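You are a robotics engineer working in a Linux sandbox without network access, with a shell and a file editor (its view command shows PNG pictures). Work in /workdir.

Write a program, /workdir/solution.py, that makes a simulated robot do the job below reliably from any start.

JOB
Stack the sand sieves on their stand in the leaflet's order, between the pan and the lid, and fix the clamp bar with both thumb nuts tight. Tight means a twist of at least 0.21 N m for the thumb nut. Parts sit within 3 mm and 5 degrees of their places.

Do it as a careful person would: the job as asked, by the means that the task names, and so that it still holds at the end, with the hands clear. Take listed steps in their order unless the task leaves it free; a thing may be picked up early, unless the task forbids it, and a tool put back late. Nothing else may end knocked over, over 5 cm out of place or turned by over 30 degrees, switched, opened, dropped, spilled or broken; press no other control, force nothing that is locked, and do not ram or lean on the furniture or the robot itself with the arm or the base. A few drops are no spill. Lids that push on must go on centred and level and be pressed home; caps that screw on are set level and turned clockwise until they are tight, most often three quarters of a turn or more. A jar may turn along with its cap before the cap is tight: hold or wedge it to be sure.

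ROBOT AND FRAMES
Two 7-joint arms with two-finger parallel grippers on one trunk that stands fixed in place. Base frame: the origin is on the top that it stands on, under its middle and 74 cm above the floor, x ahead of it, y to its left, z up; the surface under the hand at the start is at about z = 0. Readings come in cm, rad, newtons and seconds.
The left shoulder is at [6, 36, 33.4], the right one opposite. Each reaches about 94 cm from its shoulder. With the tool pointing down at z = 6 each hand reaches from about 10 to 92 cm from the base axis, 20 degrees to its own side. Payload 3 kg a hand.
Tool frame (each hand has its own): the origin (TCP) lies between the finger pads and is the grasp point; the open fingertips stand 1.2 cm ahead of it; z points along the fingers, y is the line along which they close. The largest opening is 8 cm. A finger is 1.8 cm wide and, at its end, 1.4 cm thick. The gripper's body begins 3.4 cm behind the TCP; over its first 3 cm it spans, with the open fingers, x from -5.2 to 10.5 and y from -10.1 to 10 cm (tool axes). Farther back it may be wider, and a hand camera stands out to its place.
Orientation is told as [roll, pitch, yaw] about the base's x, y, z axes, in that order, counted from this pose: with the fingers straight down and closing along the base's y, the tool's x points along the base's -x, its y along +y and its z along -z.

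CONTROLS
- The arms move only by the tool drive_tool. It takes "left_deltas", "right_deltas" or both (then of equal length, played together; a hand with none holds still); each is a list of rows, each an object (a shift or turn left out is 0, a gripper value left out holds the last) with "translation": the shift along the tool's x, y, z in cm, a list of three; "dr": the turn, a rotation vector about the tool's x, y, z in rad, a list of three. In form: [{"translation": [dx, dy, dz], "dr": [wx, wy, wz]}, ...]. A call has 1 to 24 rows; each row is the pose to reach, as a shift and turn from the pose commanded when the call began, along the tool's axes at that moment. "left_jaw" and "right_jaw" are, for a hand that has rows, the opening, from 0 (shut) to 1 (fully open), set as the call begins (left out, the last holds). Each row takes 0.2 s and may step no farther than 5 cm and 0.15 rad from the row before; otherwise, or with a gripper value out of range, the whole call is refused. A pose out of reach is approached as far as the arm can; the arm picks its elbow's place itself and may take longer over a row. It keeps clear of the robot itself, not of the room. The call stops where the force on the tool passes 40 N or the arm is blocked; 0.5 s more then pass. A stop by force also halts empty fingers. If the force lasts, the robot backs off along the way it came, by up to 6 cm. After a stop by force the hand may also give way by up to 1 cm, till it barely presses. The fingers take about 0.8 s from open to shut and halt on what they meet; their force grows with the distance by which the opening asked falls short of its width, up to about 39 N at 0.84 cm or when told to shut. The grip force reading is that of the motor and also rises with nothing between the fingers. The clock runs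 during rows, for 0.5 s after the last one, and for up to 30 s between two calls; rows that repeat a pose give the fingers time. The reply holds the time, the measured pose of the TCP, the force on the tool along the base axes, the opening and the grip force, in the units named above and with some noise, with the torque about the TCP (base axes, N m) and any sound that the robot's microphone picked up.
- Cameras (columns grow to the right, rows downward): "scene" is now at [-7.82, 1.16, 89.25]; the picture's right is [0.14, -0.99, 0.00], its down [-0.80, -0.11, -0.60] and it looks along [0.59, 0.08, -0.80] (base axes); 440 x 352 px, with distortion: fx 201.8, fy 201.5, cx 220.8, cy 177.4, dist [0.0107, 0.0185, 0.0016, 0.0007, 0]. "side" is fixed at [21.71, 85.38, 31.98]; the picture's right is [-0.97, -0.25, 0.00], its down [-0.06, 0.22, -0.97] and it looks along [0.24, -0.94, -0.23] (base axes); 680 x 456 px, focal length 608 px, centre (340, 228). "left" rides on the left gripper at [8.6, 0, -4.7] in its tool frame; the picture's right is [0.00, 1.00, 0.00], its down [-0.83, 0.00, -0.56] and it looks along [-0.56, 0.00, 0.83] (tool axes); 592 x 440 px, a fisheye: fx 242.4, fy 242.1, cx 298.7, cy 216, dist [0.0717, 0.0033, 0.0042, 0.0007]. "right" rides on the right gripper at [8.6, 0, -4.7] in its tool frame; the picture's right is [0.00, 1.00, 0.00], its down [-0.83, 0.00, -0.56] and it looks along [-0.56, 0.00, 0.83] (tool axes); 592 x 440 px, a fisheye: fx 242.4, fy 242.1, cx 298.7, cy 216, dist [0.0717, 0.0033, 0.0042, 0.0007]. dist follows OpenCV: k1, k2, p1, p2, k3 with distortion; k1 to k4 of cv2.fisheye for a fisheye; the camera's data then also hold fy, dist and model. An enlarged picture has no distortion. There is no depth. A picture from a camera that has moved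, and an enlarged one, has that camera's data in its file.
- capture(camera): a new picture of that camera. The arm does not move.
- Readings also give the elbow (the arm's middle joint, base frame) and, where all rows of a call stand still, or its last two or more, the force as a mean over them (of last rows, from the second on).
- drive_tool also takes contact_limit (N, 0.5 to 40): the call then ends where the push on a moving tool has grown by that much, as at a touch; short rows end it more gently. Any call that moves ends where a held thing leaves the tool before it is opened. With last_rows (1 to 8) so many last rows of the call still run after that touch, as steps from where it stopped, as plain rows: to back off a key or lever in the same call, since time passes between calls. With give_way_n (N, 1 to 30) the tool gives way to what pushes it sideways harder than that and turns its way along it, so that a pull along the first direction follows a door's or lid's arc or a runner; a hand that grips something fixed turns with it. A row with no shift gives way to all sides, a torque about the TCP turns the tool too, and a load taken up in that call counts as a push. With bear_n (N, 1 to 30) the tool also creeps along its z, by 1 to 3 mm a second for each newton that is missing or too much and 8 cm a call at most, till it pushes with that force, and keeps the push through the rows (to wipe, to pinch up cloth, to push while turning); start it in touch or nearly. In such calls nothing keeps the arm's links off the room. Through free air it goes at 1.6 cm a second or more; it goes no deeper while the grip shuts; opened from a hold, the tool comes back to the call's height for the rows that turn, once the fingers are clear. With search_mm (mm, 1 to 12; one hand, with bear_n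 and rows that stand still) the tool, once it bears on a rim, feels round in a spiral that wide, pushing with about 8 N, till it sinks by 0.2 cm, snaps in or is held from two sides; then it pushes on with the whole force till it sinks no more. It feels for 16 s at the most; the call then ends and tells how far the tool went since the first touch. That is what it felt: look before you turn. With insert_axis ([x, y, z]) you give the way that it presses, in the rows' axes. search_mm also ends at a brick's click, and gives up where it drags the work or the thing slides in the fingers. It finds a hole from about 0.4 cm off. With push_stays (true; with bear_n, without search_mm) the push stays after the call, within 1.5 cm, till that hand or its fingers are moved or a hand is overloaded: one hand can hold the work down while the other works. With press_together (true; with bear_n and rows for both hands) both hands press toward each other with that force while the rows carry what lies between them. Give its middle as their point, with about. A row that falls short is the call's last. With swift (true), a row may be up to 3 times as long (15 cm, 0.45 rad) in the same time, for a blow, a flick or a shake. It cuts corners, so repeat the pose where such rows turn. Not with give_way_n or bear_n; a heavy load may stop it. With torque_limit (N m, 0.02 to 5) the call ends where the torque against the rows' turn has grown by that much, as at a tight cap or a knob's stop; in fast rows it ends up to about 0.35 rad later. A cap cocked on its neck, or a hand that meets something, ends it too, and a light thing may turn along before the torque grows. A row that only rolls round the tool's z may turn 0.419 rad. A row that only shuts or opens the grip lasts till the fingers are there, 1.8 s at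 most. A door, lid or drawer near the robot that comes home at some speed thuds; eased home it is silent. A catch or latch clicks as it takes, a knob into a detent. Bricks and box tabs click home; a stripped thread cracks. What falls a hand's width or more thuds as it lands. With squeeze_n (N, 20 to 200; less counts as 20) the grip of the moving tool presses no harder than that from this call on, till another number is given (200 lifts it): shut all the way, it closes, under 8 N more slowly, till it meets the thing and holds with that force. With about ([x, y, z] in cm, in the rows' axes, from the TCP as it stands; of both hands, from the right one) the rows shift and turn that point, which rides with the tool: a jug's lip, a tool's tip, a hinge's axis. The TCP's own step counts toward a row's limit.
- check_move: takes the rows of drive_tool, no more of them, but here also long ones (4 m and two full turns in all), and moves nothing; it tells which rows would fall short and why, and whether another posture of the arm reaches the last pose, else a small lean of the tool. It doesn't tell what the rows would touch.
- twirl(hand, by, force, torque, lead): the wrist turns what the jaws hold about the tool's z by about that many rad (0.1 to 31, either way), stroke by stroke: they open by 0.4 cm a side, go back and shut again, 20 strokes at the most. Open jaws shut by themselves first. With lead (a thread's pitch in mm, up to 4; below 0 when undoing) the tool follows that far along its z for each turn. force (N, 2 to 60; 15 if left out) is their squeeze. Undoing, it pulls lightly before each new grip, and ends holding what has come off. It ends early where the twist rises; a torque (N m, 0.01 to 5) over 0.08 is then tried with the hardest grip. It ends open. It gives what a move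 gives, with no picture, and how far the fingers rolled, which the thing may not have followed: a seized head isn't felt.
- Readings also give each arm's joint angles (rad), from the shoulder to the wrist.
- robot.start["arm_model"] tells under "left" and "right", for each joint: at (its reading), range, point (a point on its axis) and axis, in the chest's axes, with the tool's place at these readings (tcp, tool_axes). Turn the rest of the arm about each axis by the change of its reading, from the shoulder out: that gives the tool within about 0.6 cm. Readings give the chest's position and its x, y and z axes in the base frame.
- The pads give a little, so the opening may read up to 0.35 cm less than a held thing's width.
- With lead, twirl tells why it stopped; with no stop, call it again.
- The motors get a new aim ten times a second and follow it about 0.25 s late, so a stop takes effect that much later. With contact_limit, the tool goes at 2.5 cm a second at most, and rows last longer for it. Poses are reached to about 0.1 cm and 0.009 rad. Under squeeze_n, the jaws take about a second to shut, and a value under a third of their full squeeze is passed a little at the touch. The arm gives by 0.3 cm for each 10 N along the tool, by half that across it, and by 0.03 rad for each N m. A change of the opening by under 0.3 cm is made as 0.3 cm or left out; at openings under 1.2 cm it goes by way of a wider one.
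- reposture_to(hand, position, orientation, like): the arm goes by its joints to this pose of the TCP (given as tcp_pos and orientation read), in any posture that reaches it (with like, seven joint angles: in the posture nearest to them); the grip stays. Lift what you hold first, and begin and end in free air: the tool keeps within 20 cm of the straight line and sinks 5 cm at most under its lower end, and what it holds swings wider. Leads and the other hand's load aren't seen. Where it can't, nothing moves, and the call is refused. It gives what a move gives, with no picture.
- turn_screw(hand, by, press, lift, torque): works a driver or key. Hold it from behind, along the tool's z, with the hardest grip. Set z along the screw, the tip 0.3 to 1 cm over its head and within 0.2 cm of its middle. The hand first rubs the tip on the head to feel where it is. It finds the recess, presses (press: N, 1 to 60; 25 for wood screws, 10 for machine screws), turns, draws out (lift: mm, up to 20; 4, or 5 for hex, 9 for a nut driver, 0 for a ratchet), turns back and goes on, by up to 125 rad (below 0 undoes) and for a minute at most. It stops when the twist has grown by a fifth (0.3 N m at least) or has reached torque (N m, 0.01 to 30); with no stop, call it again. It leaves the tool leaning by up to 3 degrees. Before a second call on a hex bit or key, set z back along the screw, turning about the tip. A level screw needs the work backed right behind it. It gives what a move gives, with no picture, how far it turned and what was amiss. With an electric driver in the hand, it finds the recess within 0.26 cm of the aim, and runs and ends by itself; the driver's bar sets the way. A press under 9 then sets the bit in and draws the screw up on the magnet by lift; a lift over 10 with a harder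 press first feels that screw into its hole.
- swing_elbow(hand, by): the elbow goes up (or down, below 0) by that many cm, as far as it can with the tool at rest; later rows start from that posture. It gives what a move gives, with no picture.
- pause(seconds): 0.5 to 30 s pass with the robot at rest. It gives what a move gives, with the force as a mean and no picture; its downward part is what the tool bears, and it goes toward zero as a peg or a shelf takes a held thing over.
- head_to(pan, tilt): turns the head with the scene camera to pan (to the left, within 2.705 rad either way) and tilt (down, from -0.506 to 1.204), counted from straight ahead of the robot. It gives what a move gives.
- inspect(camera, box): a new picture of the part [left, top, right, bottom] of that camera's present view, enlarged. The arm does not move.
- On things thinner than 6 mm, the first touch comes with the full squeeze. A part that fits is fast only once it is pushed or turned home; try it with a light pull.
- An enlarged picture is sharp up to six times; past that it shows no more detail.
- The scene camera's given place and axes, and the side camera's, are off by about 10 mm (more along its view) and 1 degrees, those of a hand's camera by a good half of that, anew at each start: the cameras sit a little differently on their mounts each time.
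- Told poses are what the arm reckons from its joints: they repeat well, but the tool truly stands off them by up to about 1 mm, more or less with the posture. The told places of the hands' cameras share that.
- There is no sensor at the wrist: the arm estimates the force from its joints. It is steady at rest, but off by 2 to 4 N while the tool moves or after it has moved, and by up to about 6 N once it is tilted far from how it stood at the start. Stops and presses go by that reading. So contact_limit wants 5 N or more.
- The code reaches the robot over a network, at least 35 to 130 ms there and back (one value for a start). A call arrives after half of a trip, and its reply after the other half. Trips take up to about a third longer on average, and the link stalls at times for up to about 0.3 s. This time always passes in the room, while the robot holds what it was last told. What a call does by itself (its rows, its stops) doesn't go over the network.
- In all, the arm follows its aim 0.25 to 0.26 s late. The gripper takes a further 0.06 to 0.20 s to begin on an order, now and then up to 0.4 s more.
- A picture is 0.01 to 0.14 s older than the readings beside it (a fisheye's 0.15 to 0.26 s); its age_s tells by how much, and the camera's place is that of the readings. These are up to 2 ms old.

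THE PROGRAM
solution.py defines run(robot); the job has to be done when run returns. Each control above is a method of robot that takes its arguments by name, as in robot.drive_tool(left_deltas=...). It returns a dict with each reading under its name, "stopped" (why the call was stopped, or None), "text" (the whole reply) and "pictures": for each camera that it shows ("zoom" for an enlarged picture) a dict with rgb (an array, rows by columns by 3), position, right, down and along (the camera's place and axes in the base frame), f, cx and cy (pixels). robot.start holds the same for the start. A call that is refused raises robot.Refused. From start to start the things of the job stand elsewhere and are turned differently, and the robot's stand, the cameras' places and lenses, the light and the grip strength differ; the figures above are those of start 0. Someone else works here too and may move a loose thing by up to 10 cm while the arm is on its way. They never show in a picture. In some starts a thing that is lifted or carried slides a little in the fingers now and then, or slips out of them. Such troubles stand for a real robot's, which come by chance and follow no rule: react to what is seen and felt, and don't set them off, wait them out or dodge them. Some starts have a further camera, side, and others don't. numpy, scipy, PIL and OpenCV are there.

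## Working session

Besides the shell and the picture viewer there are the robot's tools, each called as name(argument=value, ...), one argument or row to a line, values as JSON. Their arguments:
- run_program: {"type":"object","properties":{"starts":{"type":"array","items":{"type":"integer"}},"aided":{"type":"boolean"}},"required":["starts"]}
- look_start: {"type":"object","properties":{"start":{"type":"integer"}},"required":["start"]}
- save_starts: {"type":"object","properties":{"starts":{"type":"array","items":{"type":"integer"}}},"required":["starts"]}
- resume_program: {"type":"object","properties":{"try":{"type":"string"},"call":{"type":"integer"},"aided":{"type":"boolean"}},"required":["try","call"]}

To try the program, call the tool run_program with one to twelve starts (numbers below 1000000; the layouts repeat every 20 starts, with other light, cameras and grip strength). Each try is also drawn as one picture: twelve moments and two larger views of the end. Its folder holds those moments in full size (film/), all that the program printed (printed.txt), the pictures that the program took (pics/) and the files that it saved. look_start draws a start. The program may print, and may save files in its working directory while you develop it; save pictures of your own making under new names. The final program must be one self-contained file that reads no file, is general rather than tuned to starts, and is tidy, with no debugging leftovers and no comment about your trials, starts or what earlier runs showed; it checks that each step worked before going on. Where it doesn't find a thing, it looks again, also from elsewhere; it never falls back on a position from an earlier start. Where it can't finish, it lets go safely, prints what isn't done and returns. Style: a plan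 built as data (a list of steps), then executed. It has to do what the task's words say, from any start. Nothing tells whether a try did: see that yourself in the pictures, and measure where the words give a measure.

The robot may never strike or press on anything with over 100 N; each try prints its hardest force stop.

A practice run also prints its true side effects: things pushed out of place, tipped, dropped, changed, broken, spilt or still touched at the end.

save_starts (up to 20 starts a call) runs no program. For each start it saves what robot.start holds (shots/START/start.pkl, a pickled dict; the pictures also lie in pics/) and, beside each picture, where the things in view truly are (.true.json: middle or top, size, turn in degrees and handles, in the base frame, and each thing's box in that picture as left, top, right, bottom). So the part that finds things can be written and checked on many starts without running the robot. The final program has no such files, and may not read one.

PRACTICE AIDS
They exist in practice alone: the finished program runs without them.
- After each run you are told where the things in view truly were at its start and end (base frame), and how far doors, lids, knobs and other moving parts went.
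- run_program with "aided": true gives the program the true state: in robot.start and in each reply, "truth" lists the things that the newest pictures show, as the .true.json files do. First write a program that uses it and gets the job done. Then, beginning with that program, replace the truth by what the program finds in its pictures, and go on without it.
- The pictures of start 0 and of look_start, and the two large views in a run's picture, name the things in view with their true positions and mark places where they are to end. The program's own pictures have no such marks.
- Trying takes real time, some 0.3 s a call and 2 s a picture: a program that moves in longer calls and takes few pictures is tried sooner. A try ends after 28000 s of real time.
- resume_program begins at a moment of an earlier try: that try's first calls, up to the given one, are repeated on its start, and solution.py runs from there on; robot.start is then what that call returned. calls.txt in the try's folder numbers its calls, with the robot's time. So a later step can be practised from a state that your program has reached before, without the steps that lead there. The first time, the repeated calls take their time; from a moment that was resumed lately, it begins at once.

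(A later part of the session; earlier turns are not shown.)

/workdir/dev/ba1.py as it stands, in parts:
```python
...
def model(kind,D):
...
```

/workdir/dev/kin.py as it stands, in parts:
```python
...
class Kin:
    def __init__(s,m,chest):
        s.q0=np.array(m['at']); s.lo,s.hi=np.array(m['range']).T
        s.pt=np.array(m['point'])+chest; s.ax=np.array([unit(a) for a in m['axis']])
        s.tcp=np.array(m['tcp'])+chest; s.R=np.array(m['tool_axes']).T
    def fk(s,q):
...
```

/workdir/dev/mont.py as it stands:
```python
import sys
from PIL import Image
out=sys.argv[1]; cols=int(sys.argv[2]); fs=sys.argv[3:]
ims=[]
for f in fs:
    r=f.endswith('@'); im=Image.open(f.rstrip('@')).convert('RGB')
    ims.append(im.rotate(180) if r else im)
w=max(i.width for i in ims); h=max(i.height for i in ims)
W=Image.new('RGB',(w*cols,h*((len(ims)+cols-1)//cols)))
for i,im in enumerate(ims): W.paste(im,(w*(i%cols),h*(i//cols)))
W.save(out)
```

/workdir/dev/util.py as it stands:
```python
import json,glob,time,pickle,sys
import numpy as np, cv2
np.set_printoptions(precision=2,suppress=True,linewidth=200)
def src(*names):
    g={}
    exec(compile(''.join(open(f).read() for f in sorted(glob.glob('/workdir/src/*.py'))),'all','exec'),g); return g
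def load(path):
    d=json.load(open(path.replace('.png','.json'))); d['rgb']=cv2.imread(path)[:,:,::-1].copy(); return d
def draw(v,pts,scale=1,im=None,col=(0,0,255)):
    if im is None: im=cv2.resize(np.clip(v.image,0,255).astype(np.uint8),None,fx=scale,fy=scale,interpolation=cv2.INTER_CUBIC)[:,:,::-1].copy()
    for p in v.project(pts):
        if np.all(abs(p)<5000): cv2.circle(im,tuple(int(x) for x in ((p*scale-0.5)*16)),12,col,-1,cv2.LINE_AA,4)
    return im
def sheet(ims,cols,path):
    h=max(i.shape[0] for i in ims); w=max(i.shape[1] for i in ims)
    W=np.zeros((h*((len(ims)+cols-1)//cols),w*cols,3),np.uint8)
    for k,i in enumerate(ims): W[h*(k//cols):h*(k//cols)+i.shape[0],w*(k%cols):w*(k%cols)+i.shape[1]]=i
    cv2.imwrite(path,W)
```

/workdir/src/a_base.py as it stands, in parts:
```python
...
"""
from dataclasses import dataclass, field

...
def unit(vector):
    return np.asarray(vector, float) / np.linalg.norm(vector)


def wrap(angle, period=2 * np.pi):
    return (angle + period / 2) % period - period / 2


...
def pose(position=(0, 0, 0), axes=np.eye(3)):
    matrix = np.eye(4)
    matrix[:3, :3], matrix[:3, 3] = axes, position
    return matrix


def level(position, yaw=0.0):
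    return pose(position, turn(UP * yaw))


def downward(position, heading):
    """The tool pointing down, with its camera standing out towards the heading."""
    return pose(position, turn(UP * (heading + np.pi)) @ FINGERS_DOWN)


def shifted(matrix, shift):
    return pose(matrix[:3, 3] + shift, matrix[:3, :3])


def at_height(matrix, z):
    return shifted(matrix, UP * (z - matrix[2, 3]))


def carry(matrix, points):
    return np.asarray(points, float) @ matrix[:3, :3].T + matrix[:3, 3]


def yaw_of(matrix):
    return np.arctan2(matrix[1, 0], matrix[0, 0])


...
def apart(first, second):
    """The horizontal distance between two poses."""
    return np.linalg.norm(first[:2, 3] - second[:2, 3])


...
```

View /workdir/view/m.png

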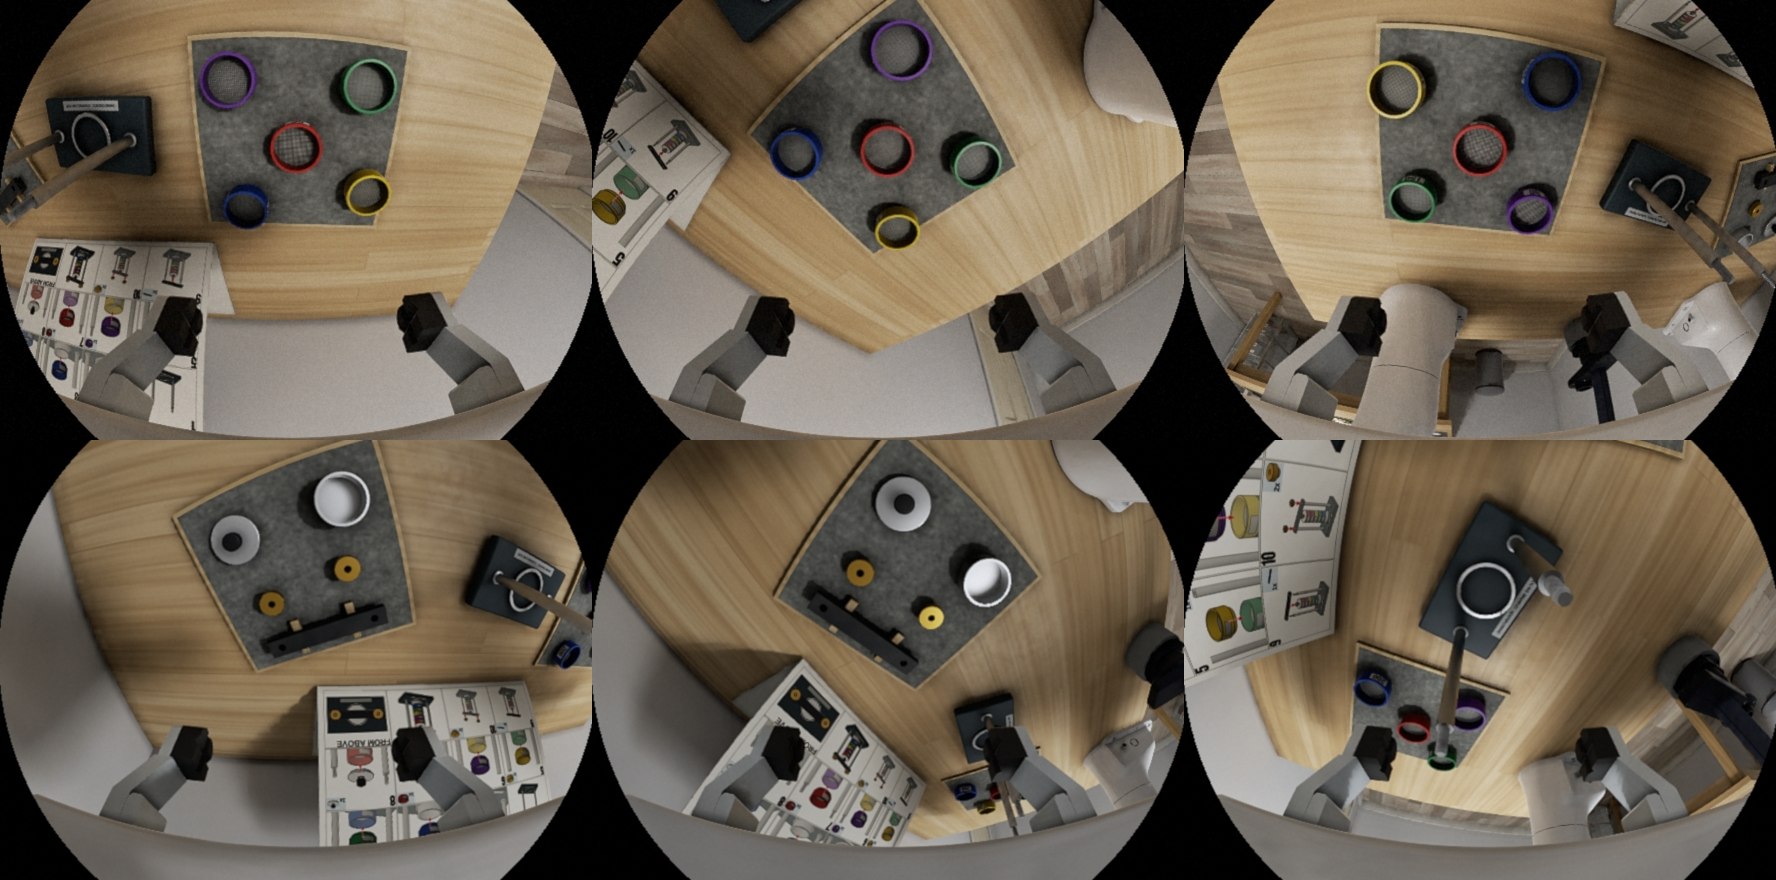

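```bash
cd /workdir && ls view; ls runs/003_start0/pics runs/004_start0/pics | tr '\n' ' '
```

```text
a.png
b.png
m.png
scenes.png
runs/003_start0/pics: 000_left.json 000_left.png 000_right.json 000_right.png 000_scene.json 000_scene.png 000_side.json 000_side.png 002_right.json 002_right.png 003_zoom.json 003_zoom.png 004_zoom.json 004_zoom.png 005_zoom.json 005_zoom.png 006_zoom.json 006_zoom.png 008_right.json 008_right.png 009_zoom.json 009_zoom.png 013_right.json 013_right.png 014_zoom.json 014_zoom.png 015_zoom.json 015_zoom.png 016_zoom.json 016_zoom.png 017_zoom.json 017_zoom.png 019_right.json 019_right.png 022_left.json 022_left.png  runs/004_start0/pics: 000_left.json 000_left.png 000_right.json 000_right.png 000_scene.json 000_scene.png 000_side.json 000_side.png 003_side.json 003_side.png 006_side.json 006_side.png 009_zoom.json 009_zoom.png 010_zoom.json 010_zoom.png 014_zoom.json 014_zoom.png 015_zoom.json 015_zoom.png 017_side.json 017_side.png 021_left.json 021_left.png 022_zoom.json 022_zoom.png 024_left.json 024_left.png 029_right.json 029_right.png 030_zoom.json 030_zoom.png 031_zoom.json 031_zoom.png 032_zoom.json 032_zoom.png 033_zoom.json 033_zoom.png 
```

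```bash
cd /workdir && P=runs/003_start0/pics; python3 dev/mont.py view/m.png 3 $P/002_right.png@ $P/003_zoom.png@ $P/004_zoom.png@ $P/005_zoom.png@ $P/006_zoom.png@ $P/009_zoom.png@; cat runs/003_start0/calls.txt | cut -c1-250 | head -12
```

```text
1 1.8 s drive_tool
2 1.9 s capture
3 1.9 s inspect
4 2.0 s inspect
5 2.1 s inspect
6 2.1 s inspect
7 3.5 s drive_tool
8 3.6 s capture
9 3.6 s inspect
10 5.2 s drive_tool
11 7.4 s drive_tool
12 7.4 s capture
```

View /workdir/view/m.png

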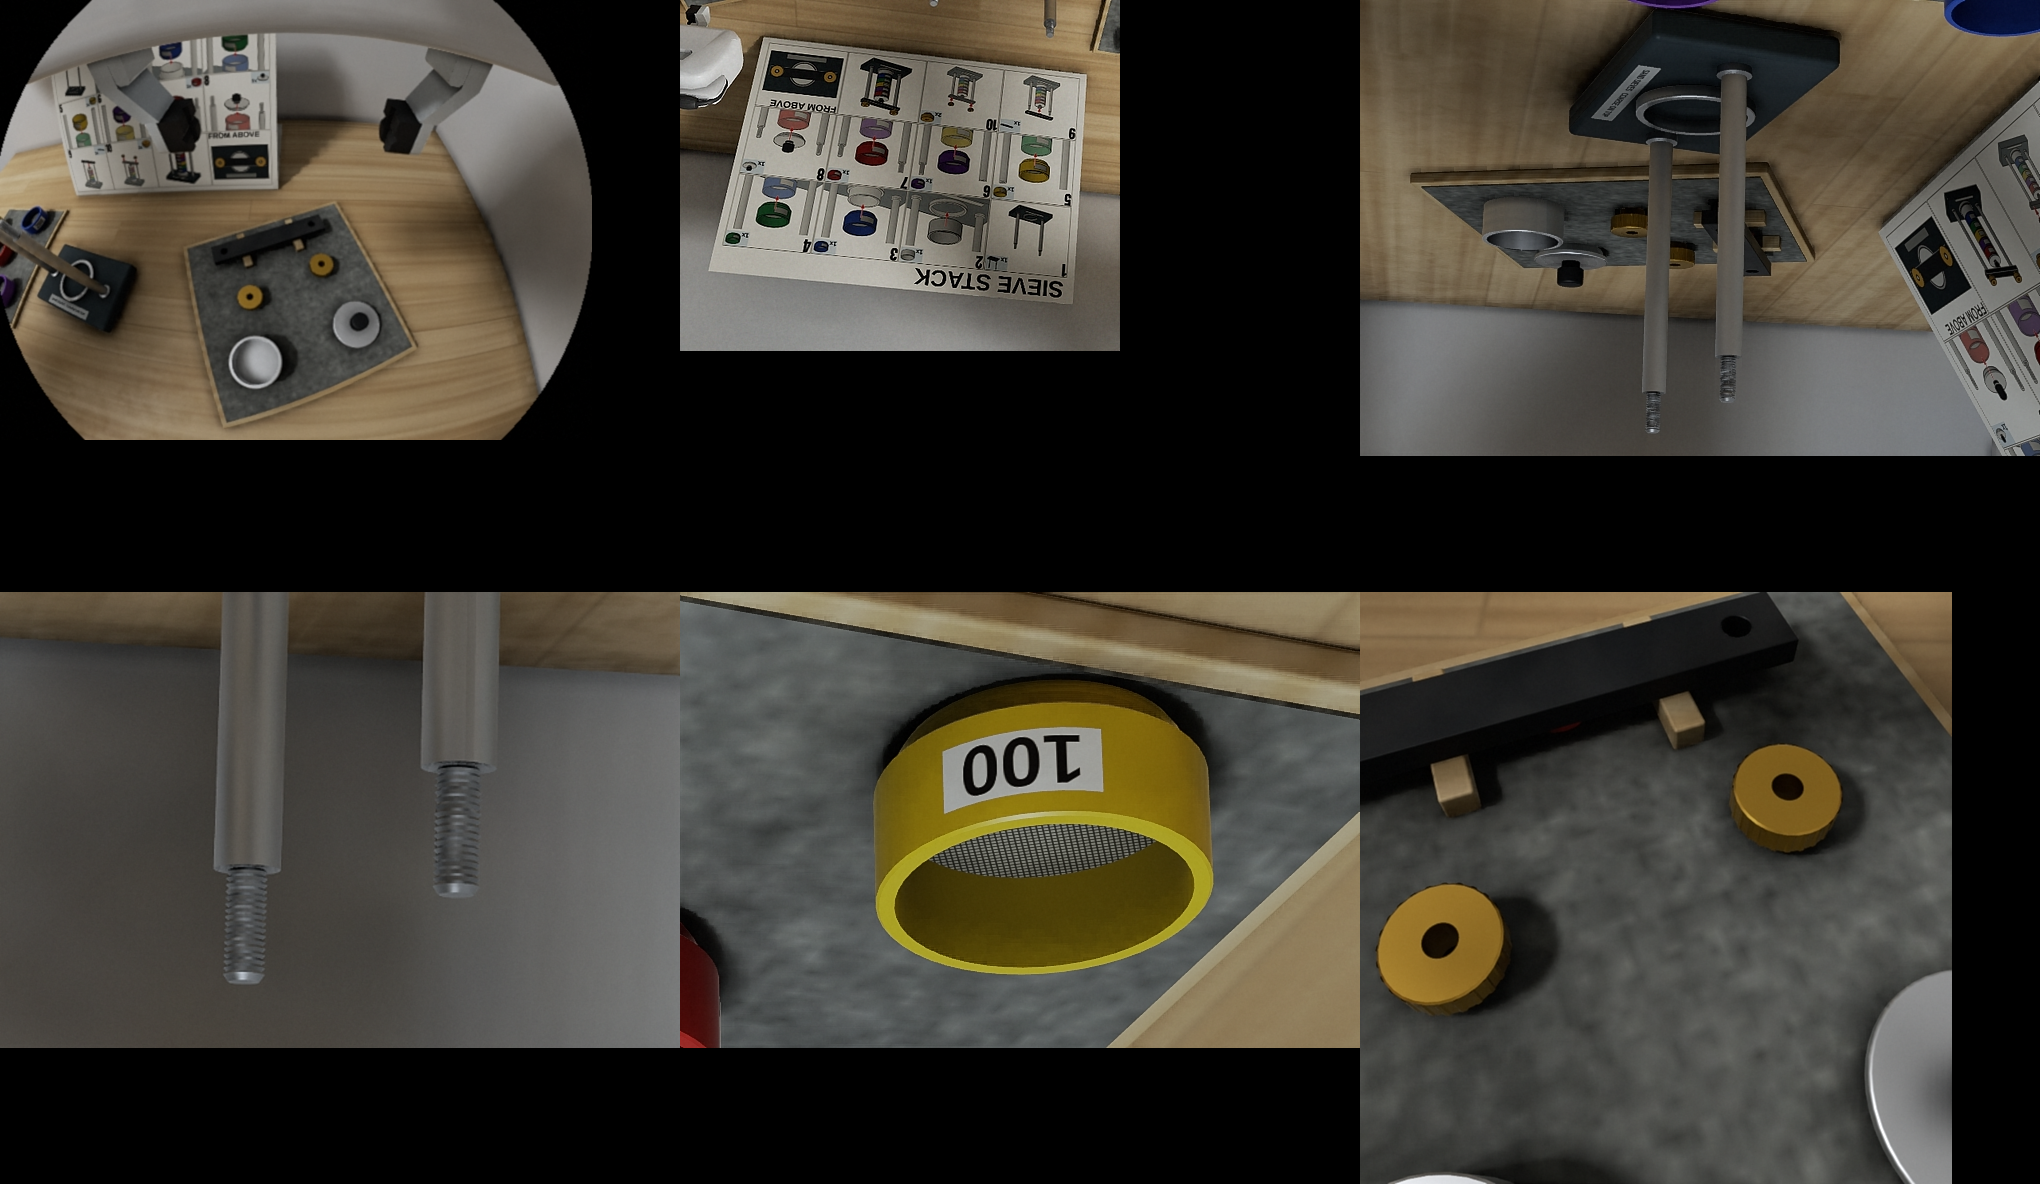

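```bash
cd /workdir && cut -c1-260 runs/006_start13/printed.txt | head -50; echo ------; cut -c1-260 runs/007_start13/printed.txt | head -50
```

```text
right 4.1 3.0 p [ 40. -36.  25.] err [ 0.02  0.04 -0.04] [-0.001 -0.005  0.002] dq [ 0.023 -0.002 -0.024  0.003 -0.018 -0.007  0.015] []
[-1.558 -0.1    1.391  2.927 -2.738 -0.252 -0.56 ]
REFUSED it found no way there; nothing moved [-1.558 -0.1    1.391  2.927 -2.738 -0.252 -0.56 ]
right 6.4 to [ 22.7 -35.8   5. ] err [10.27 -0.1  11.99] [ 0.002 -0.001 -0.627] q [ 0.799 -0.948 -1.098  3.035 -1.033  0.998 -1.829] elbow [-5.09, -57.88, 54.89] F [-1.1, 0.0, 1.3] ["right hand out of reach, approached as far as the arm can: row 4 (row 4: the 
right 7.3 to [ 22.7 -35.8   9. ] err [10.27 -0.12  8.01] [ 0.001  0.002 -0.627] q [ 0.799 -0.946 -1.096  3.033 -1.031  0.998 -1.829] elbow [-5.09, -57.88, 54.89] F [-1.5, 0.1, 1.3] ["right hand out of reach, approached as far as the arm can: row 1 (row 1: the 
right 8.1 to [ 25.  -23.8   9. ] err [  7.97 -12.11   8.01] [ 0.001  0.002 -0.627] q [ 0.799 -0.946 -1.096  3.033 -1.031  0.998 -1.829] elbow [-5.09, -57.88, 54.89] F [-1.3, 0.0, 1.3] ["right hand out of reach, approached as far as the arm can: row 1 (row 1: t
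right 8.8 to [ 25.  -23.8   5. ] err [  7.97 -12.11  12.01] [ 0.001  0.002 -0.627] q [ 0.799 -0.946 -1.096  3.033 -1.031  0.998 -1.829] elbow [-5.09, -57.88, 54.89] F [-1.4, 0.2, 1.3] ["right hand out of reach, approached as far as the arm can: row 1 (row 1: t
right 9.6 to [ 31. -30.   5.] err [ 1.98 -5.92 11.88] [ 0.     0.    -0.627] q [ 0.801 -0.942 -1.1    3.035 -1.035  0.993 -1.829] elbow [-5.0, -57.91, 54.99] F [-0.9, 0.1, 0.9] ["right hand out of reach, approached as far as the arm can: row 1 (row 1: the arm 
right 10.3 to [ 31. -30.   9.] err [ 1.98 -5.91  7.89] [ 0.001  0.002 -0.627] q [ 0.801 -0.942 -1.1    3.035 -1.035  0.993 -1.829] elbow [-5.0, -57.91, 54.99] F [-0.9, 0.2, 1.0] ["right hand out of reach, approached as far as the arm can: row 1 (row 1: the arm
REFUSED it found no way there; nothing moved [ 0.801 -0.942 -1.1    3.035 -1.035  0.993 -1.729]
REFUSED it found no way there; nothing moved [ 0.801 -0.942 -1.1    3.035 -1.035  0.993 -1.819]
right 13.0 2.4 p [ 40. -36.  25.] err [ 0.03 -0.05 -0.05] [-0.002 -0.004  0.002] dq [ 0.02  -0.002 -0.021  0.003 -0.017 -0.007  0.011] []
left 17.1 3.9 p [40.    36.002 25.   ] err [-0.02  -0.012  0.03 ] [ 0.002 -0.001 -0.002] dq [ 0.027 -0.004 -0.028  0.001 -0.022  0.001  0.015] []
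[ 1.328  0.137 -1.306  2.848 -2.661 -0.289 -0.44 ]
left 21.6 3.5 p [25.204 32.103  9.   ] err [-0.034  0.047  0.02 ] [-0.003 -0.002  0.002] dq [ 0.016 -0.001 -0.027  0.004  0.013 -0.001 -0.023] []
left 23.2 to [25.2 32.1  5.5] err [-0.02 -0.01 -0.04] [ 0.003 -0.    -0.002] q [ 0.574  0.18  -0.672  2.899 -2.306 -0.148 -0.923] elbow [18.9, 33.8, 63.31] F [-0.5, 1.3, 0.5] []
left 24.2 to [25.2 32.1  9. ] err [ 0.06 -0.01  0.06] [-0.003 -0.002  0.   ] q [ 1.264  0.117 -1.223  2.838 -2.728 -0.284 -0.356] elbow [15.41, 32.2, 64.48] F [0.8, 3.0, -0.6] []
150 every row is in reach every row is in reach
120 every row is in reach left hand would fall short: row 1 (row 1: the arm would meet the robot's body; short by 0.0 cm and 0.07 rad; no clear posture reaches the last pose from here; it does with the tool turned by [0.122, 0.227, 0.0] rad about the base axes
90 left hand would fall short: row 1 (row 1: the arm would meet the robot's body; short by 0.0 cm and 0.279 rad; no clear posture reaches the last pose from here; it does with the tool turned by [-0.192, 0.192, 0.0] rad about the base axes) left hand would fal
60 left hand would fall short: row 1 (row 1: the arm would meet the robot's body; short by 0.0 cm and 0.785 rad; no clear posture reaches the last pose from here; it does with the tool turned by [-0.227, 0.14, 0.0] rad about the base axes) left hand would fall
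30 left hand would fall short: row 1 (row 1: the arm would meet the robot's body; short by 0.0 cm and 1.326 rad; another posture of the arm reaches the last pose) left hand would fall short: row 1 (row 1: the arm would meet the robot's body; short by 0.0 cm an
0 left hand would fall short: row 1 (row 1: the arm would meet the robot's body; short by 0.0 cm and 1.833 rad; no clear posture reaches the last pose from here; it does with the tool turned by [-0.192, 0.192, 0.0] rad about the base axes) left hand would fall
left 29.4 3.1 p [40.    36.002 25.   ] err [-0.02   0.008  0.02 ] [-0.001 -0.004 -0.002] dq [ 0.029 -0.004 -0.031  0.003 -0.02  -0.002  0.013] []
------
flip -1 [ 0.609  0.218 -0.759  2.705 -2.644 -0.316 -0.613]
3 0 (15.0, "the arm would meet the robot's body") 1.0
3 -30 (15.0, "the arm would meet the robot's body") 0.4
3 30 (15.5, "the arm would meet the robot's body") 0.5
3 -60 (18.0, "the arm would meet the robot's body") 0.7
3 60 (19.0, "the arm would meet the robot's body") 0.7
3 -90 (20.0, "the arm would meet the robot's body") 0.9
3 90 (19.5, "the arm would meet the robot's body") 0.9
6 0 (15.0, "the arm would meet the robot's body") 0.4
6 -30 (15.0, "the arm would meet the robot's body") 0.4
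6 30 (15.0, "the arm would meet the robot's body") 0.5
6 -60 (18.5, "the arm would meet the robot's body") 0.7
6 60 (19.0, "the arm would meet the robot's body") 0.6
6 -90 (20.5, "the arm would meet the robot's body") 0.9
6 90 (19.5, "the arm would meet the robot's body") 0.9
9 0 (18.0, "the arm would meet the robot's body") 0.6
9 -30 (18.0, "the arm would meet the robot's body") 0.6
9 30 (18.0, "the arm would meet the robot's body") 0.6
9 -60 (18.5, "the arm would meet the robot's body") 0.7
9 60 (19.0, "the arm would meet the robot's body") 0.8
9 -90 (20.0, "the arm would meet the robot's body") 0.8
9 90 (19.5, "the arm would meet the robot's body") 1.0
flip 1 [-0.625  0.216  0.792  2.712  2.608 -0.316  0.665]
3 0 (15.0, "the arm would meet the robot's body") 1.1
3 -30 (15.0, "the arm would meet the robot's body") 0.6
3 30 (15.0, "the arm would meet the robot's body") 0.4
3 -60 (18.0, "the arm would meet the robot's body") 0.6
3 60 (19.0, "the arm would meet the robot's body") 0.7
3 -90 (20.0, "the arm would meet the robot's body") 0.9
3 90 (19.5, "the arm would meet the robot's body") 1.0
6 0 (15.0, "the arm would meet the robot's body") 0.5
6 -30 (15.0, "the arm would meet the robot's body") 0.4
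6 30 (15.0, "the arm would meet the robot's body") 0.5
6 -60 (18.0, "the arm would meet the robot's body") 0.8
6 60 (19.0, "the arm would meet the robot's body") 0.8
6 -90 (20.0, "the arm would meet the robot's body") 0.8
6 90 (19.5, "the arm would meet the robot's body") 0.9
9 0 (18.0, "the arm would meet the robot's body") 0.6
9 -30 (17.5, "the arm would meet the robot's body") 0.6
9 30 (18.0, "the arm would meet the robot's body") 0.7
9 -60 (18.0, "the arm would meet the robot's body") 0.8
9 60 (19.0, "the arm would meet the robot's body") 0.8
9 -90 (20.0, "the arm would meet the robot's body") 0.9
9 90 (19.5, "the arm would meet the robot's body") 0.8
```

```bash
cd /workdir && cat > src/d_motion.py <<'E'
# ---------------------------------------------------------------- planning the arms' moves

HAND_SPHERES = np.array([(0, y, -6.5, 3.0) for y in (-7.2, -3.6, 0, 3.6, 7.2)]
                        + [(8.6, 0, -5.4, 2.2), (5.5, 0, -6.0, 2.2), (-3.2, 0, -7.0, 2.0), (0, 0, -12.5, 4.8),
                           (0, -4.2, -0.3, 1.5), (0, 4.2, -0.3, 1.5)])
COLUMN_RADIUS, COLUMN_TOP, MAST_RADIUS = 10.0, 30.0, 8.0


def turns(axis, angles):
    """The rotation matrices about one axis by an array of angles."""
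    skew, angles = np.cross(np.eye(3), axis), np.asarray(angles)[..., None, None]
    return np.eye(3) + np.sin(angles) * skew + (1 - np.cos(angles)) * (skew @ skew)


def angle_about(axis, start, end):
    along = (start @ axis) * (end @ axis)
    return np.arctan2(np.cross(start, end) @ axis, np.sum(start * end, -1) - along)


def two_turns(outer, inner, start, end):
    """The two pairs of angles about crossing axes that take start to end; NaN where there are none."""
    cosine, normal = outer @ inner, np.cross(outer, inner)
    u = (end @ outer - cosine * (start @ inner)) / (1 - cosine ** 2)
    v = (start @ inner - cosine * (end @ outer)) / (1 - cosine ** 2)
    rest = (np.sum(start * start, -1) - u * u - v * v - 2 * u * v * cosine) / (normal @ normal)
    rest = np.sqrt(np.where(rest >= 0, rest, np.nan))
    halfway = [u[:, None] * outer + v[:, None] * inner + side * rest[:, None] * normal for side in (1, -1)]
    return [(angle_about(outer, middle, end), angle_about(inner, start, middle)) for middle in halfway]


class Chain:
    """The joints of an arm. Its methods take arrays of postures, seven angles each."""

    def __init__(self, model, chest):
        self.rest = np.array(model["at"])
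        self.low, self.high = np.array(model["range"]).T
        self.points = carry(chest, model["point"])
        self.axes = np.array([unit(chest[:3, :3] @ axis) for axis in model["axis"]])
        self.rest_tool = chest @ pose(model["tcp"], np.array(model["tool_axes"]).T)
        self.shoulder, self.elbow, self.wrist = self.points[[0, 3, 4]]
        forearm = self.axes[4] * (self.axes[4] @ (self.elbow - self.wrist))
        self.arm_spheres = [(2, (self.shoulder + self.points[2]) / 2, 7.5), (2, self.points[2], 7.0),
                            *[(3, self.wrist + share * forearm, 7.0) for share in (1, 0.66, 0.33, 0)],
                            (6, carry(self.rest_tool, [0, 0, -21]), 5.5)]

    def links(self, joints):
        """How each link has moved from where it was at rest."""
        moved = [np.eye(4)]
        for k in range(7):
            step = np.zeros((*np.shape(joints)[:-1], 4, 4))
            step[..., :3, :3], step[..., 3, 3] = turns(self.axes[k], joints[..., k] - self.rest[k]), 1
            step[..., :3, 3] = self.points[k] - step[..., :3, :3] @ self.points[k]
            moved.append(moved[-1] @ step)
        return moved[1:]

    def tool(self, joints):
        return self.links(joints)[6] @ self.rest_tool

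    def spheres(self, joints, load=()):
        """Centres and radii of spheres that fill the arm, the hand and its load."""
        links = self.links(joints)
        spheres = self.arm_spheres + [(6, carry(self.rest_tool, s[:3]), s[3]) for s in [*HAND_SPHERES, *load]]
        centres = [links[k][..., :3, :3] @ centre + links[k][..., :3, 3] for k, centre, _ in spheres]
        return np.stack(centres, -2), np.array([radius for _, _, radius in spheres])

    def postures(self, target):
        """Postures that put the tool at the target, over the whole range of the last joint."""
        axes, last = self.axes, np.arange(self.low[6], self.high[6], 0.02)
        moved = target @ np.linalg.inv(self.rest_tool)
        hand = moved[:3, :3] @ turns(axes[6], self.rest[6] - last)
        inward = self.shoulder - carry(moved, self.points[6]) - hand @ (self.wrist - self.points[6])
        lower, upper = self.wrist - self.elbow, self.shoulder - self.elbow
        cosine = (lower @ lower + upper @ upper - np.sum(inward ** 2, 1)) / np.sqrt(4 * (lower @ lower) * (upper @ upper))
        bend = angle_about(axes[3], lower, upper)
        fourth = bend - np.sign(bend) * np.arccos(np.where(np.abs(cosine) <= 1, cosine, np.nan))
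        found = []
        for fifth, sixth in two_turns(axes[4], axes[5], np.einsum("nji,nj->ni", hand, inward),
                                      turns(axes[3], -fourth) @ upper - lower):
            upper_arm = hand @ turns(axes[5], -sixth) @ turns(axes[4], -fifth) @ turns(axes[3], -fourth)
            for first, second in two_turns(axes[0], axes[1], np.tile(axes[2], (len(last), 1)), upper_arm @ axes[2]):
                third = angle_about(axes[2], axes[1],
                                    turns(axes[1], -second) @ turns(axes[0], -first) @ upper_arm @ axes[1])
                found.append(self.rest + np.c_[first, second, third, fourth, fifth, sixth, last - self.rest[6]])
        middle = (self.low + self.high) / 2
        found = middle + wrap(np.vstack(found) - middle)
        return found[self.margin(found) > 0]

    def margin(self, joints):
        return np.minimum(joints - self.low, self.high - joints).min(-1)


def gap_to_post(centres, middle, radius, top):
    aside, above = np.linalg.norm(centres[..., :2] - middle[:2], axis=-1) - radius, centres[..., 2] - top
    return np.where((aside > 0) & (above > 0), np.hypot(aside, above), np.maximum(aside, above))


@dataclass
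class Room:
    """What an arm has to keep clear of. The floor stays high until the things on the table are known."""
    floor: float = LEAFLET_TOP + 1
    stand: np.ndarray = None
    leaflet: np.ndarray = None
    other_arm: tuple = None

    def clearance(self, chain, joints, load=()):
        centres, radii = chain.spheres(joints, load)
        own_column = gap_to_post(centres, chain.shoulder, COLUMN_RADIUS, COLUMN_TOP)
        own_column[..., :4] = np.inf
        gaps = [centres[..., 2] - self.floor, own_column + 1.0,
                gap_to_post(centres, np.zeros(2), MAST_RADIUS, 100),
                gap_to_post(centres, chain.shoulder * [1, -1, 1], COLUMN_RADIUS, COLUMN_TOP),
                70 - np.abs(centres[..., 1]), 78 - centres[..., 0]]
        if self.stand is not None:
            gaps += [gap_to_post(centres, carry(self.stand, [x, 0, 0]), radius, STUD_TOP)
                     for x, radius in ((-ROD_OFFSET, ROD_RADIUS), (0, PAN.radius), (ROD_OFFSET, ROD_RADIUS))]
        if self.leaflet is not None:
            behind, aside, up = np.moveaxis(carry(np.linalg.inv(self.leaflet), centres), -1, 0)
            front = up * np.sin(LEAFLET_LEAN) - behind * np.cos(LEAFLET_LEAN)
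            faces = np.maximum(front, up - LEAFLET_TOP), np.abs(aside) - LEAFLET_HALF
            gaps.append(np.hypot(*np.maximum(faces, 0)) + np.minimum(np.maximum(*faces), 0))
        if self.other_arm is not None:
            gaps += [np.linalg.norm(centres - centre, axis=-1) - radius - 1 for centre, radius in zip(*self.other_arm)]
        return (np.min(gaps, 0) - radii).min(-1)


def plan_posture(chain, room, start, way, load=()):
    """The best posture at the first pose of a way along which the tool is then driven, and its cost.

    Only the first pose has to keep above the floor; a way that ends on the stand may enter it.
    """
    first = joints = chain.postures(way[0])
    if not len(first):
        return None, np.inf
    ease = np.minimum((chain.margin(first) - 0.05) / 0.2, (room.clearance(chain, first, load) - 0.5) / 3)
    on_stand = room.stand is not None and apart(way[-1], room.stand) < ROD_OFFSET + 1
    close = replace(room, floor=-10, stand=None if on_stand else room.stand)
    for target in way[1:]:
        following = chain.postures(target)
        if not len(following):
            return None, np.inf
        change = np.abs(joints[:, None] - following).max(2)
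        joints = following[change.argmin(1)]
        ease = np.min([ease, (chain.margin(joints) - 0.05) / 0.2, (close.clearance(chain, joints) - 0.5) / 3,
                       np.where(change.min(1) < 0.9, 1, -1)], 0)
    awkward = first[:, :5] ** 2 @ [0.05, 0.15, 0.05, 0, 0.05]
    costs = np.where(ease > 0, 1 - np.sqrt(np.clip(ease, 0, 1)) + awkward + 0.03 * np.abs(first - start).sum(1), np.inf)
    return first[costs.argmin()], costs.min()


def plan_route(chain, room, start, goal, load, random):
    """Postures to pass through on a clear way from start to goal, or None."""
    ends = room.clearance(chain, np.array([start, goal]), load)
    shares = np.linspace(0, 1, 12)[:, None]
    wanted = np.interp(np.arange(36), [0, 6, 29, 35], [min(ends[0], 3), 3, 3, min(ends[1], 3)])

    def judge(vias):
        stops = np.concatenate([np.broadcast_to(start, vias[:, :1].shape), vias,
                                np.broadcast_to(goal, vias[:, :1].shape)], 1)
        path = np.concatenate([stops[:, [k]] * (1 - shares) + stops[:, [k + 1]] * shares for k in range(3)], 1)
        gaps, tool = room.clearance(chain, path, load), chain.tool(path)
        sunk = tool[:, [0, -1], 2, 3].min(1, keepdims=True) - tool[..., 2, 3]
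        travel = np.linalg.norm(np.diff(tool[..., :3, 3], axis=1), axis=2).sum(1)
        costs = (np.sum(np.maximum(wanted - gaps, 0) ** 2 + np.maximum(sunk - 1, 0) ** 2, 1) + 0.03 * travel
                 + 0.3 * np.sum(np.diff(stops, axis=1) ** 2, (1, 2)) + 2 * (1 + tool[..., 2, 2]).mean(1))
        return costs, (gaps - wanted).min(1), gaps.min(1)

    straight = np.linspace(start, goal, 4)[1:-1]
    if judge(straight[None])[1][0] > -0.7:
        return [goal]
    for first_spread in (0.3, 0.5, 0.8):
        middle, spread = straight, first_spread
        for _ in range(14):
            tries = np.clip(middle + spread * random.normal(size=(120, 2, 7)), chain.low + 0.07, chain.high - 0.07)
            best = tries[np.argsort(judge(tries)[0])[:16]]
            middle, spread = best.mean(0), 0.4 * spread + 0.7 * best.std(0)
        if judge(best[:1])[2][0] > min(ends.min() - 0.3, 1.5):
            return [*best[0], goal]
    return None


E
sed -i 's/from dataclasses import dataclass, field/from dataclasses import dataclass, field, replace/' src/a_base.py
cat > dev/t_plan.py <<'E'
sys=__import__('sys'); sys.path.insert(0,'dev')
from util import *
globals().update(src())
def truth(s):
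    T={}
    for f in glob.glob(f'shots/{s}/pics/*.true.json'):
        for t in json.load(open(f))['things']: T[(t['name'],tuple(t['centre']))]=t
    return list(T.values())
if __name__=='__main__':
  st=pickle.load(open('shots/0/start.pkl','rb'))
  for side in('left','right'):
    C=Chain(st['arm_model'][side],pose(st['chest position']))
    rng=np.random.default_rng(0)
    T=downward((30,20 if side=='left' else -20,7),0.3); t=time.time(); Q=C.postures(T); print(len(Q),time.time()-t,np.abs(C.tool(Q)-T).max())
    T=downward((50,20 if side=='left' else -20,7),3); t=time.time(); Q=C.postures(T); print(len(Q),time.time()-t,np.abs(C.tool(Q)-T).max())
E
python3 dev/t_plan.py
```

```text
300 0.007016181945800781 0.0068993816905233984
156 0.005819797515869141 0.006761323089698124
282 0.00561976432800293 0.009905710296159498
154 0.005743503570556641 0.011900655773416702
```

```bash
cd /workdir && cat > dev/t_plan.py <<'E'
sys=__import__('sys'); sys.path.insert(0,'dev')
from util import *
globals().update(src())
def truth(s):
    T={}
    for f in glob.glob(f'shots/{s}/pics/*.true.json'):
        for t in json.load(open(f))['things']: T[(t['name'],tuple(t['centre']))]=t
    return list(T.values())
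def ways(C,grasp):
    out=(grasp[:3,3]-C.shoulder)*[1,1,0]; r=np.linalg.norm(out)
    if r<21.5: return [[shifted(at_height(grasp,7.7),out/r*(22.5-r)),at_height(grasp,6.2),grasp]]
    return [[at_height(grasp,z),grasp] for z in (11,7.7)]
if __name__=='__main__':
  rng=np.random.default_rng(0)
  for s in map(int,sys.argv[1:]):
    st=pickle.load(open(f'shots/{s}/start.pkl','rb')); T=truth(s); N={t['name']:t for t in T}
    C={side:Chain(st['arm_model'][side],pose(st['chest position'])) for side in('left','right')}
    stand=level(N['sieve stand']['centre'][:2]+[0],np.radians(N['sieve stand']['yaw']))
    lf=level(N['sieve leaflet']['centre'][:2]+[0],np.radians(N['sieve leaflet']['yaw']+90))@pose([-9.65,0,0])
    park={side:plan_posture(C[side],Room(),C[side].rest,[downward((42,42*sg,33),np.pi)])[0] for side,sg in(('left',1),('right',-1))}
    for t in T:
        K={'sieve pan':PAN,'sieve lid':LID,'clamp bar':BAR,'thumb nut':NUT,**{k.name:k for k in SIEVES.values()}}.get(t['name'])
        if K is None: continue
        side='left' if K in SIEVES.values() else 'right'; o='right' if side=='left' else 'left'; c=C[side]
        room=Room(3.8,stand,lf,C[o].spheres(park[o]))
        y=np.radians(t['yaw'])
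        H=[y,y+np.pi] if K is BAR else [y+np.radians(a) for a in(28.5,-28.5,151.5,208.5)] if side=='left' else np.radians(np.arange(0,360,20))
        load=[(x*K.half_length,0,0.3,max(K.radius,1.5)) for x in(-1,0,1)]
        t0=time.time()
        P=t['centre'][:2]+[K.rests_on+K.height-K.grip_depth]
        opts=[(plan_posture(c,room,park[side],w,load),h,w) for h in H for w in ways(c,downward(P,h))]
        (q,cost),h,w=min(opts,key=lambda o:o[0][1])
        r=np.linalg.norm((P-c.shoulder)[:2])
        if not np.isfinite(cost): print(s,t['name'],'r %.1f'%r,'NO GRASP'); continue
        S=stand[:3,3]+[0,0,23.5]
        if K is NUT: S=S+stand[:3,0]*6
        op2=[(plan_posture(c,room,q,[downward(S,yaw_of(stand)+np.radians(a)),downward(S*[1,1,0]+[0,0,4.2 if K is PAN else 6.3 if side=='left' else 17],yaw_of(stand)+np.radians(a))],load),a) for a in ((0,180) if K is BAR else (28.5,-28.5,151.5,208.5))]
        (q2,c2),a=min(op2,key=lambda o:o[0][1]); t1=time.time()
        if not np.isfinite(c2): print(s,t['name'],'NO PLACE'); continue
        R=plan_route(c,room,q,q2,load,rng); t2=time.time()
        info=''
        if R is not None:
            path=np.vstack([np.linspace(a_,b_,20) for a_,b_ in zip([q]+R[:-1],R)]); tl=c.tool(path)
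            info='n%d mingap %.1f maxtilt %.0f maxz %.0f minz %.1f len %.0f'%(len(R),room.clearance(c,path,load).min(),np.degrees(np.arccos(-tl[:,2,2].max())),tl[:,2,3].max(),tl[:,2,3].min(),np.linalg.norm(np.diff(tl[:,:3,3],axis=0),axis=1).sum())
        print(s,t['name'][:12].ljust(12),'r %.1f z%.1f cost %.2f nopt %d'%(r,w[0][2,3],cost,sum(np.isfinite(o[0][1]) for o in opts)),q,'place %.2f'%c2,[int(np.isfinite(o[0][1])) for o in op2],info or 'NO ROUTE','%.1f %.1fs'%(t1-t0,t2-t1))
E
python3 dev/t_plan.py 13 1 7 10
```

```text
13 sieve pan    r 22.6 z11.0 cost 1.27 nopt 27 [-0.8   0.34  1.61  2.82  2.33 -0.47 -0.53] place 0.78 [1, 1, 1, 1] n3 mingap 1.2 maxtilt 25 maxz 28 minz 9.8 len 46 0.8 1.6s
13 blue sieve   r 36.0 z11.0 cost 0.28 nopt 8 [ 0.42 -0.04  0.18  2.85  0.02  0.33 -0.65] place 0.59 [1, 1, 1, 1] n3 mingap 1.3 maxtilt 17 maxz 27 minz 11.0 len 32 0.2 1.6s
13 green sieve  r 19.6 z7.7 cost 1.22 nopt 4 [-0.57  0.22  0.98  2.78  2.47 -0.3  -0.19] place 0.70 [1, 1, 1, 1] n3 mingap 0.9 maxtilt 24 maxz 27 minz 7.7 len 55 0.2 1.6s
13 yellow sieve r 32.6 z11.0 cost 0.65 nopt 8 [-1.04 -0.47  1.46  2.88  1.01  0.56  0.39] place 0.67 [1, 1, 1, 1] n3 mingap 1.2 maxtilt 9 maxz 26 minz 11.0 len 47 0.3 1.5s
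13 purple sieve r 24.5 z11.0 cost 0.89 nopt 8 [-0.24  0.19  1.19  2.69  2.69 -0.41  0.13] place 0.71 [1, 1, 1, 1] n3 mingap 1.2 maxtilt 33 maxz 27 minz 10.9 len 56 0.2 1.5s
13 red sieve    r 27.7 z11.0 cost 0.98 nopt 8 [-0.32  0.22  0.88  2.58  2.73 -0.45 -0.31] place 0.70 [1, 1, 1, 1] n3 mingap 1.2 maxtilt 29 maxz 28 minz 11.0 len 53 0.2 1.5s
13 sieve lid    r 16.7 z7.7 cost 1.25 nopt 5 [-0.6   0.19  0.77  2.75  2.64 -0.28 -0.05] place 0.75 [1, 1, 1, 1] n3 mingap 0.9 maxtilt 24 maxz 26 minz 7.7 len 50 0.6 1.6s
13 clamp bar    r 33.3 z7.7 cost 0.54 nopt 4 [ 0.06  0.04  0.14  2.92 -0.03  0.18 -1.57] place 0.41 [1, 1] n3 mingap 2.1 maxtilt 10 maxz 24 minz 7.7 len 38 0.1 1.5s
13 thumb nut    r 27.6 z7.7 cost 0.82 nopt 36 [-0.13  0.3   0.68  2.59  2.6  -0.36 -0.01] place 1.01 [1, 1, 1, 1] n1 mingap 1.9 maxtilt 43 maxz 26 minz 7.7 len 50 0.8 0.0s
13 thumb nut    r 24.1 z7.7 cost 0.84 nopt 36 [-0.68  0.26  0.94  2.73  2.45 -0.33 -0.15] place 1.01 [1, 1, 1, 1] n1 mingap 1.9 maxtilt 35 maxz 23 minz 7.7 len 50 0.6 0.0s
1 sieve pan    r 20.3 z7.7 cost 1.22 nopt 18 [-0.71  0.26  1.16  2.82  2.3  -0.32 -0.15] place 0.78 [1, 1, 1, 1] n3 mingap 0.9 maxtilt 26 maxz 28 minz 7.7 len 51 0.6 1.5s
1 blue sieve   r 38.8 z11.0 cost 0.09 nopt 8 [ 0.36  0.02  0.34  2.77 -0.02  0.36 -0.27] place 0.59 [1, 1, 1, 1] n3 mingap 1.2 maxtilt 11 maxz 30 minz 11.0 len 37 0.2 1.5s
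1 green sieve  r 19.4 z7.7 cost 1.21 nopt 3 [-0.25  0.25  1.14  2.81  2.32 -0.32  0.69] place 0.73 [1, 1, 1, 1] n3 mingap 0.9 maxtilt 24 maxz 25 minz 7.7 len 53 0.1 1.3s
1 yellow sieve r 30.0 z11.0 cost 0.98 nopt 8 [ 1.45 -0.61 -1.44  2.93 -1.17  0.67  0.13] place 0.70 [1, 1, 1, 1] n1 mingap 1.2 maxtilt 13 maxz 25 minz 11.0 len 50 0.2 0.0s
1 purple sieve r 30.7 z11.0 cost 0.86 nopt 8 [-0.97  0.76  1.63  2.9  -1.27  0.8  -0.15] place 0.70 [1, 1, 1, 1] n3 mingap 1.2 maxtilt 17 maxz 28 minz 11.0 len 44 0.2 1.4s
1 red sieve    r 29.3 z11.0 cost 1.06 nopt 8 [-0.    0.25  0.78  2.53  2.75 -0.47  0.13] place 0.70 [1, 1, 1, 1] n3 mingap 1.2 maxtilt 40 maxz 27 minz 11.0 len 46 0.2 1.2s
1 sieve lid    r 18.6 z7.7 cost 1.20 nopt 10 [ 0.38  0.26 -1.14  2.81 -2.32 -0.32 -0.15] place 0.78 [1, 1, 1, 1] n3 mingap 0.9 maxtilt 27 maxz 24 minz 7.7 len 58 0.4 1.3s
1 clamp bar    r 32.6 z7.7 cost 0.63 nopt 4 [-0.13  0.02  0.02  2.94 -0.    0.17 -1.63] place 0.58 [1, 1] n1 mingap 2.1 maxtilt 3 maxz 23 minz 7.7 len 41 0.1 0.0s
1 thumb nut NO PLACE
1 thumb nut NO PLACE
7 sieve pan    r 35.0 z11.0 cost 0.38 nopt 36 [ 0.35 -0.07  0.43  2.88  0.1   0.33 -0.01] place 0.59 [1, 1, 1, 1] n3 mingap 1.3 maxtilt 11 maxz 27 minz 11.0 len 32 0.8 1.3s
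7 blue sieve   r 33.0 z11.0 cost 0.63 nopt 8 [ 0.18 -0.11  0.01  2.95  0.    0.31 -1.05] place 0.63 [1, 1, 1, 1] n3 mingap 1.3 maxtilt 7 maxz 28 minz 11.0 len 37 0.2 1.9s
7 green sieve  r 24.1 z11.0 cost 1.19 nopt 8 [ 0.57  0.16 -1.13  2.7  -2.76 -0.4   0.01] place 0.77 [1, 1, 1, 1] n1 mingap 1.2 maxtilt 28 maxz 24 minz 10.8 len 56 0.2 0.0s
7 yellow sieve r 35.8 z11.0 cost 0.28 nopt 8 [-0.23 -0.05 -0.02  2.86 -0.    0.33  0.67] place 0.66 [1, 1, 1, 1] n3 mingap 1.3 maxtilt 13 maxz 27 minz 11.0 len 45 0.4 1.4s
7 purple sieve r 20.0 z7.7 cost 1.22 nopt 4 [-0.61  0.23  1.01  2.79  2.44 -0.3  -0.17] place 0.75 [1, 1, 1, 1] n3 mingap 0.9 maxtilt 34 maxz 32 minz 7.7 len 53 0.2 1.9s
7 red sieve    r 27.7 z11.0 cost 1.04 nopt 8 [ 0.69  0.23 -0.89  2.58 -2.73 -0.45  0.35] place 0.77 [1, 1, 1, 1] n1 mingap 1.3 maxtilt 30 maxz 24 minz 11.0 len 48 0.3 0.0s
7 sieve lid    r 26.9 z11.0 cost 0.96 nopt 36 [-0.36  0.21  0.95  2.61  2.73 -0.44 -0.09] place 0.71 [1, 1, 1, 1] n3 mingap 1.3 maxtilt 32 maxz 28 minz 11.0 len 49 0.8 1.8s
7 clamp bar    r 39.8 z11.0 cost 0.09 nopt 4 [ 0.21  0.04  0.19  2.74 -0.02  0.36 -0.93] place 0.28 [1, 1] n3 mingap 2.5 maxtilt 12 maxz 25 minz 11.0 len 41 0.1 1.5s
7 thumb nut    r 39.1 z11.0 cost 0.08 nopt 36 [ 0.2   0.03  0.38  2.76 -0.03  0.36 -0.09] place 0.27 [1, 1, 1, 1] n3 mingap 2.5 maxtilt 10 maxz 25 minz 11.0 len 27 0.7 1.5s
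7 thumb nut    r 33.9 z7.7 cost 0.44 nopt 36 [ 0.12  0.05  0.25  2.9  -0.07  0.19 -0.27] place 0.28 [1, 1, 1, 1] n3 mingap 2.1 maxtilt 8 maxz 25 minz 7.7 len 35 0.9 1.7s
10 sieve pan    r 24.3 z11.0 cost 0.96 nopt 36 [-0.36  0.18  1.18  2.7   2.71 -0.41 -0.89] place 0.72 [1, 1, 1, 1] n3 mingap 1.3 maxtilt 34 maxz 29 minz 11.0 len 44 0.7 1.5s
10 blue sieve   r 33.8 z11.0 cost 0.52 nopt 8 [ 0.24 -0.1   0.24  2.92  0.07  0.32 -0.77] place 0.61 [1, 1, 1, 1] n3 mingap 1.2 maxtilt 8 maxz 27 minz 11.0 len 32 0.2 1.6s
10 green sieve  r 19.0 z7.7 cost 1.24 nopt 2 [ 0.85  0.25 -1.13  2.81 -2.33 -0.32 -0.09] place 0.74 [1, 1, 1, 1] n3 mingap 0.8 maxtilt 25 maxz 25 minz 7.7 len 51 0.2 1.6s
10 yellow sieve r 31.9 z7.7 cost 0.76 nopt 8 [ 0.    0.01  0.    2.96 -0.    0.17  0.97] place 0.64 [1, 1, 1, 1] n3 mingap 0.8 maxtilt 13 maxz 26 minz 7.7 len 45 0.3 1.5s
10 purple sieve r 21.8 z7.7 cost 1.21 nopt 8 [-0.23  0.22  1.11  2.82  2.39 -0.29 -0.57] place 0.71 [1, 1, 1, 1] n3 mingap 0.9 maxtilt 25 maxz 28 minz 7.7 len 40 0.2 1.5s
10 red sieve    r 26.1 z11.0 cost 0.96 nopt 8 [-0.63  0.21  1.03  2.64  2.7  -0.43 -0.39] place 0.74 [1, 1, 1, 1] n3 mingap 1.2 maxtilt 35 maxz 30 minz 11.0 len 50 0.2 1.6s
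10 sieve lid    r 20.9 z7.7 cost 1.23 nopt 18 [-0.77  0.27  1.19  2.82  2.27 -0.33 -0.15] place 0.74 [1, 1, 1, 1] n3 mingap 0.8 maxtilt 32 maxz 28 minz 7.7 len 56 0.6 1.6s
10 clamp bar    r 35.4 z11.0 cost 0.34 nopt 4 [ 0.15 -0.06  0.18  2.87  0.03  0.33 -1.41] place 0.29 [1, 1] n3 mingap 2.5 maxtilt 9 maxz 26 minz 11.0 len 36 0.1 1.5s
10 thumb nut    r 31.5 z7.7 cost 0.67 nopt 36 [-1.15  0.36  1.36  2.88 -1.1   0.39 -0.13] place 0.41 [1, 1, 1, 1] n3 mingap 2.1 maxtilt 17 maxz 25 minz 7.7 len 50 0.9 1.5s
10 thumb nut    r 28.3 z7.7 cost 0.81 nopt 36 [-0.53  0.37  0.93  2.61  2.36 -0.42 -0.29] place 0.42 [1, 1, 1, 1] n3 mingap 2.1 maxtilt 30 maxz 31 minz 7.7 len 57 0.8 1.4s
```

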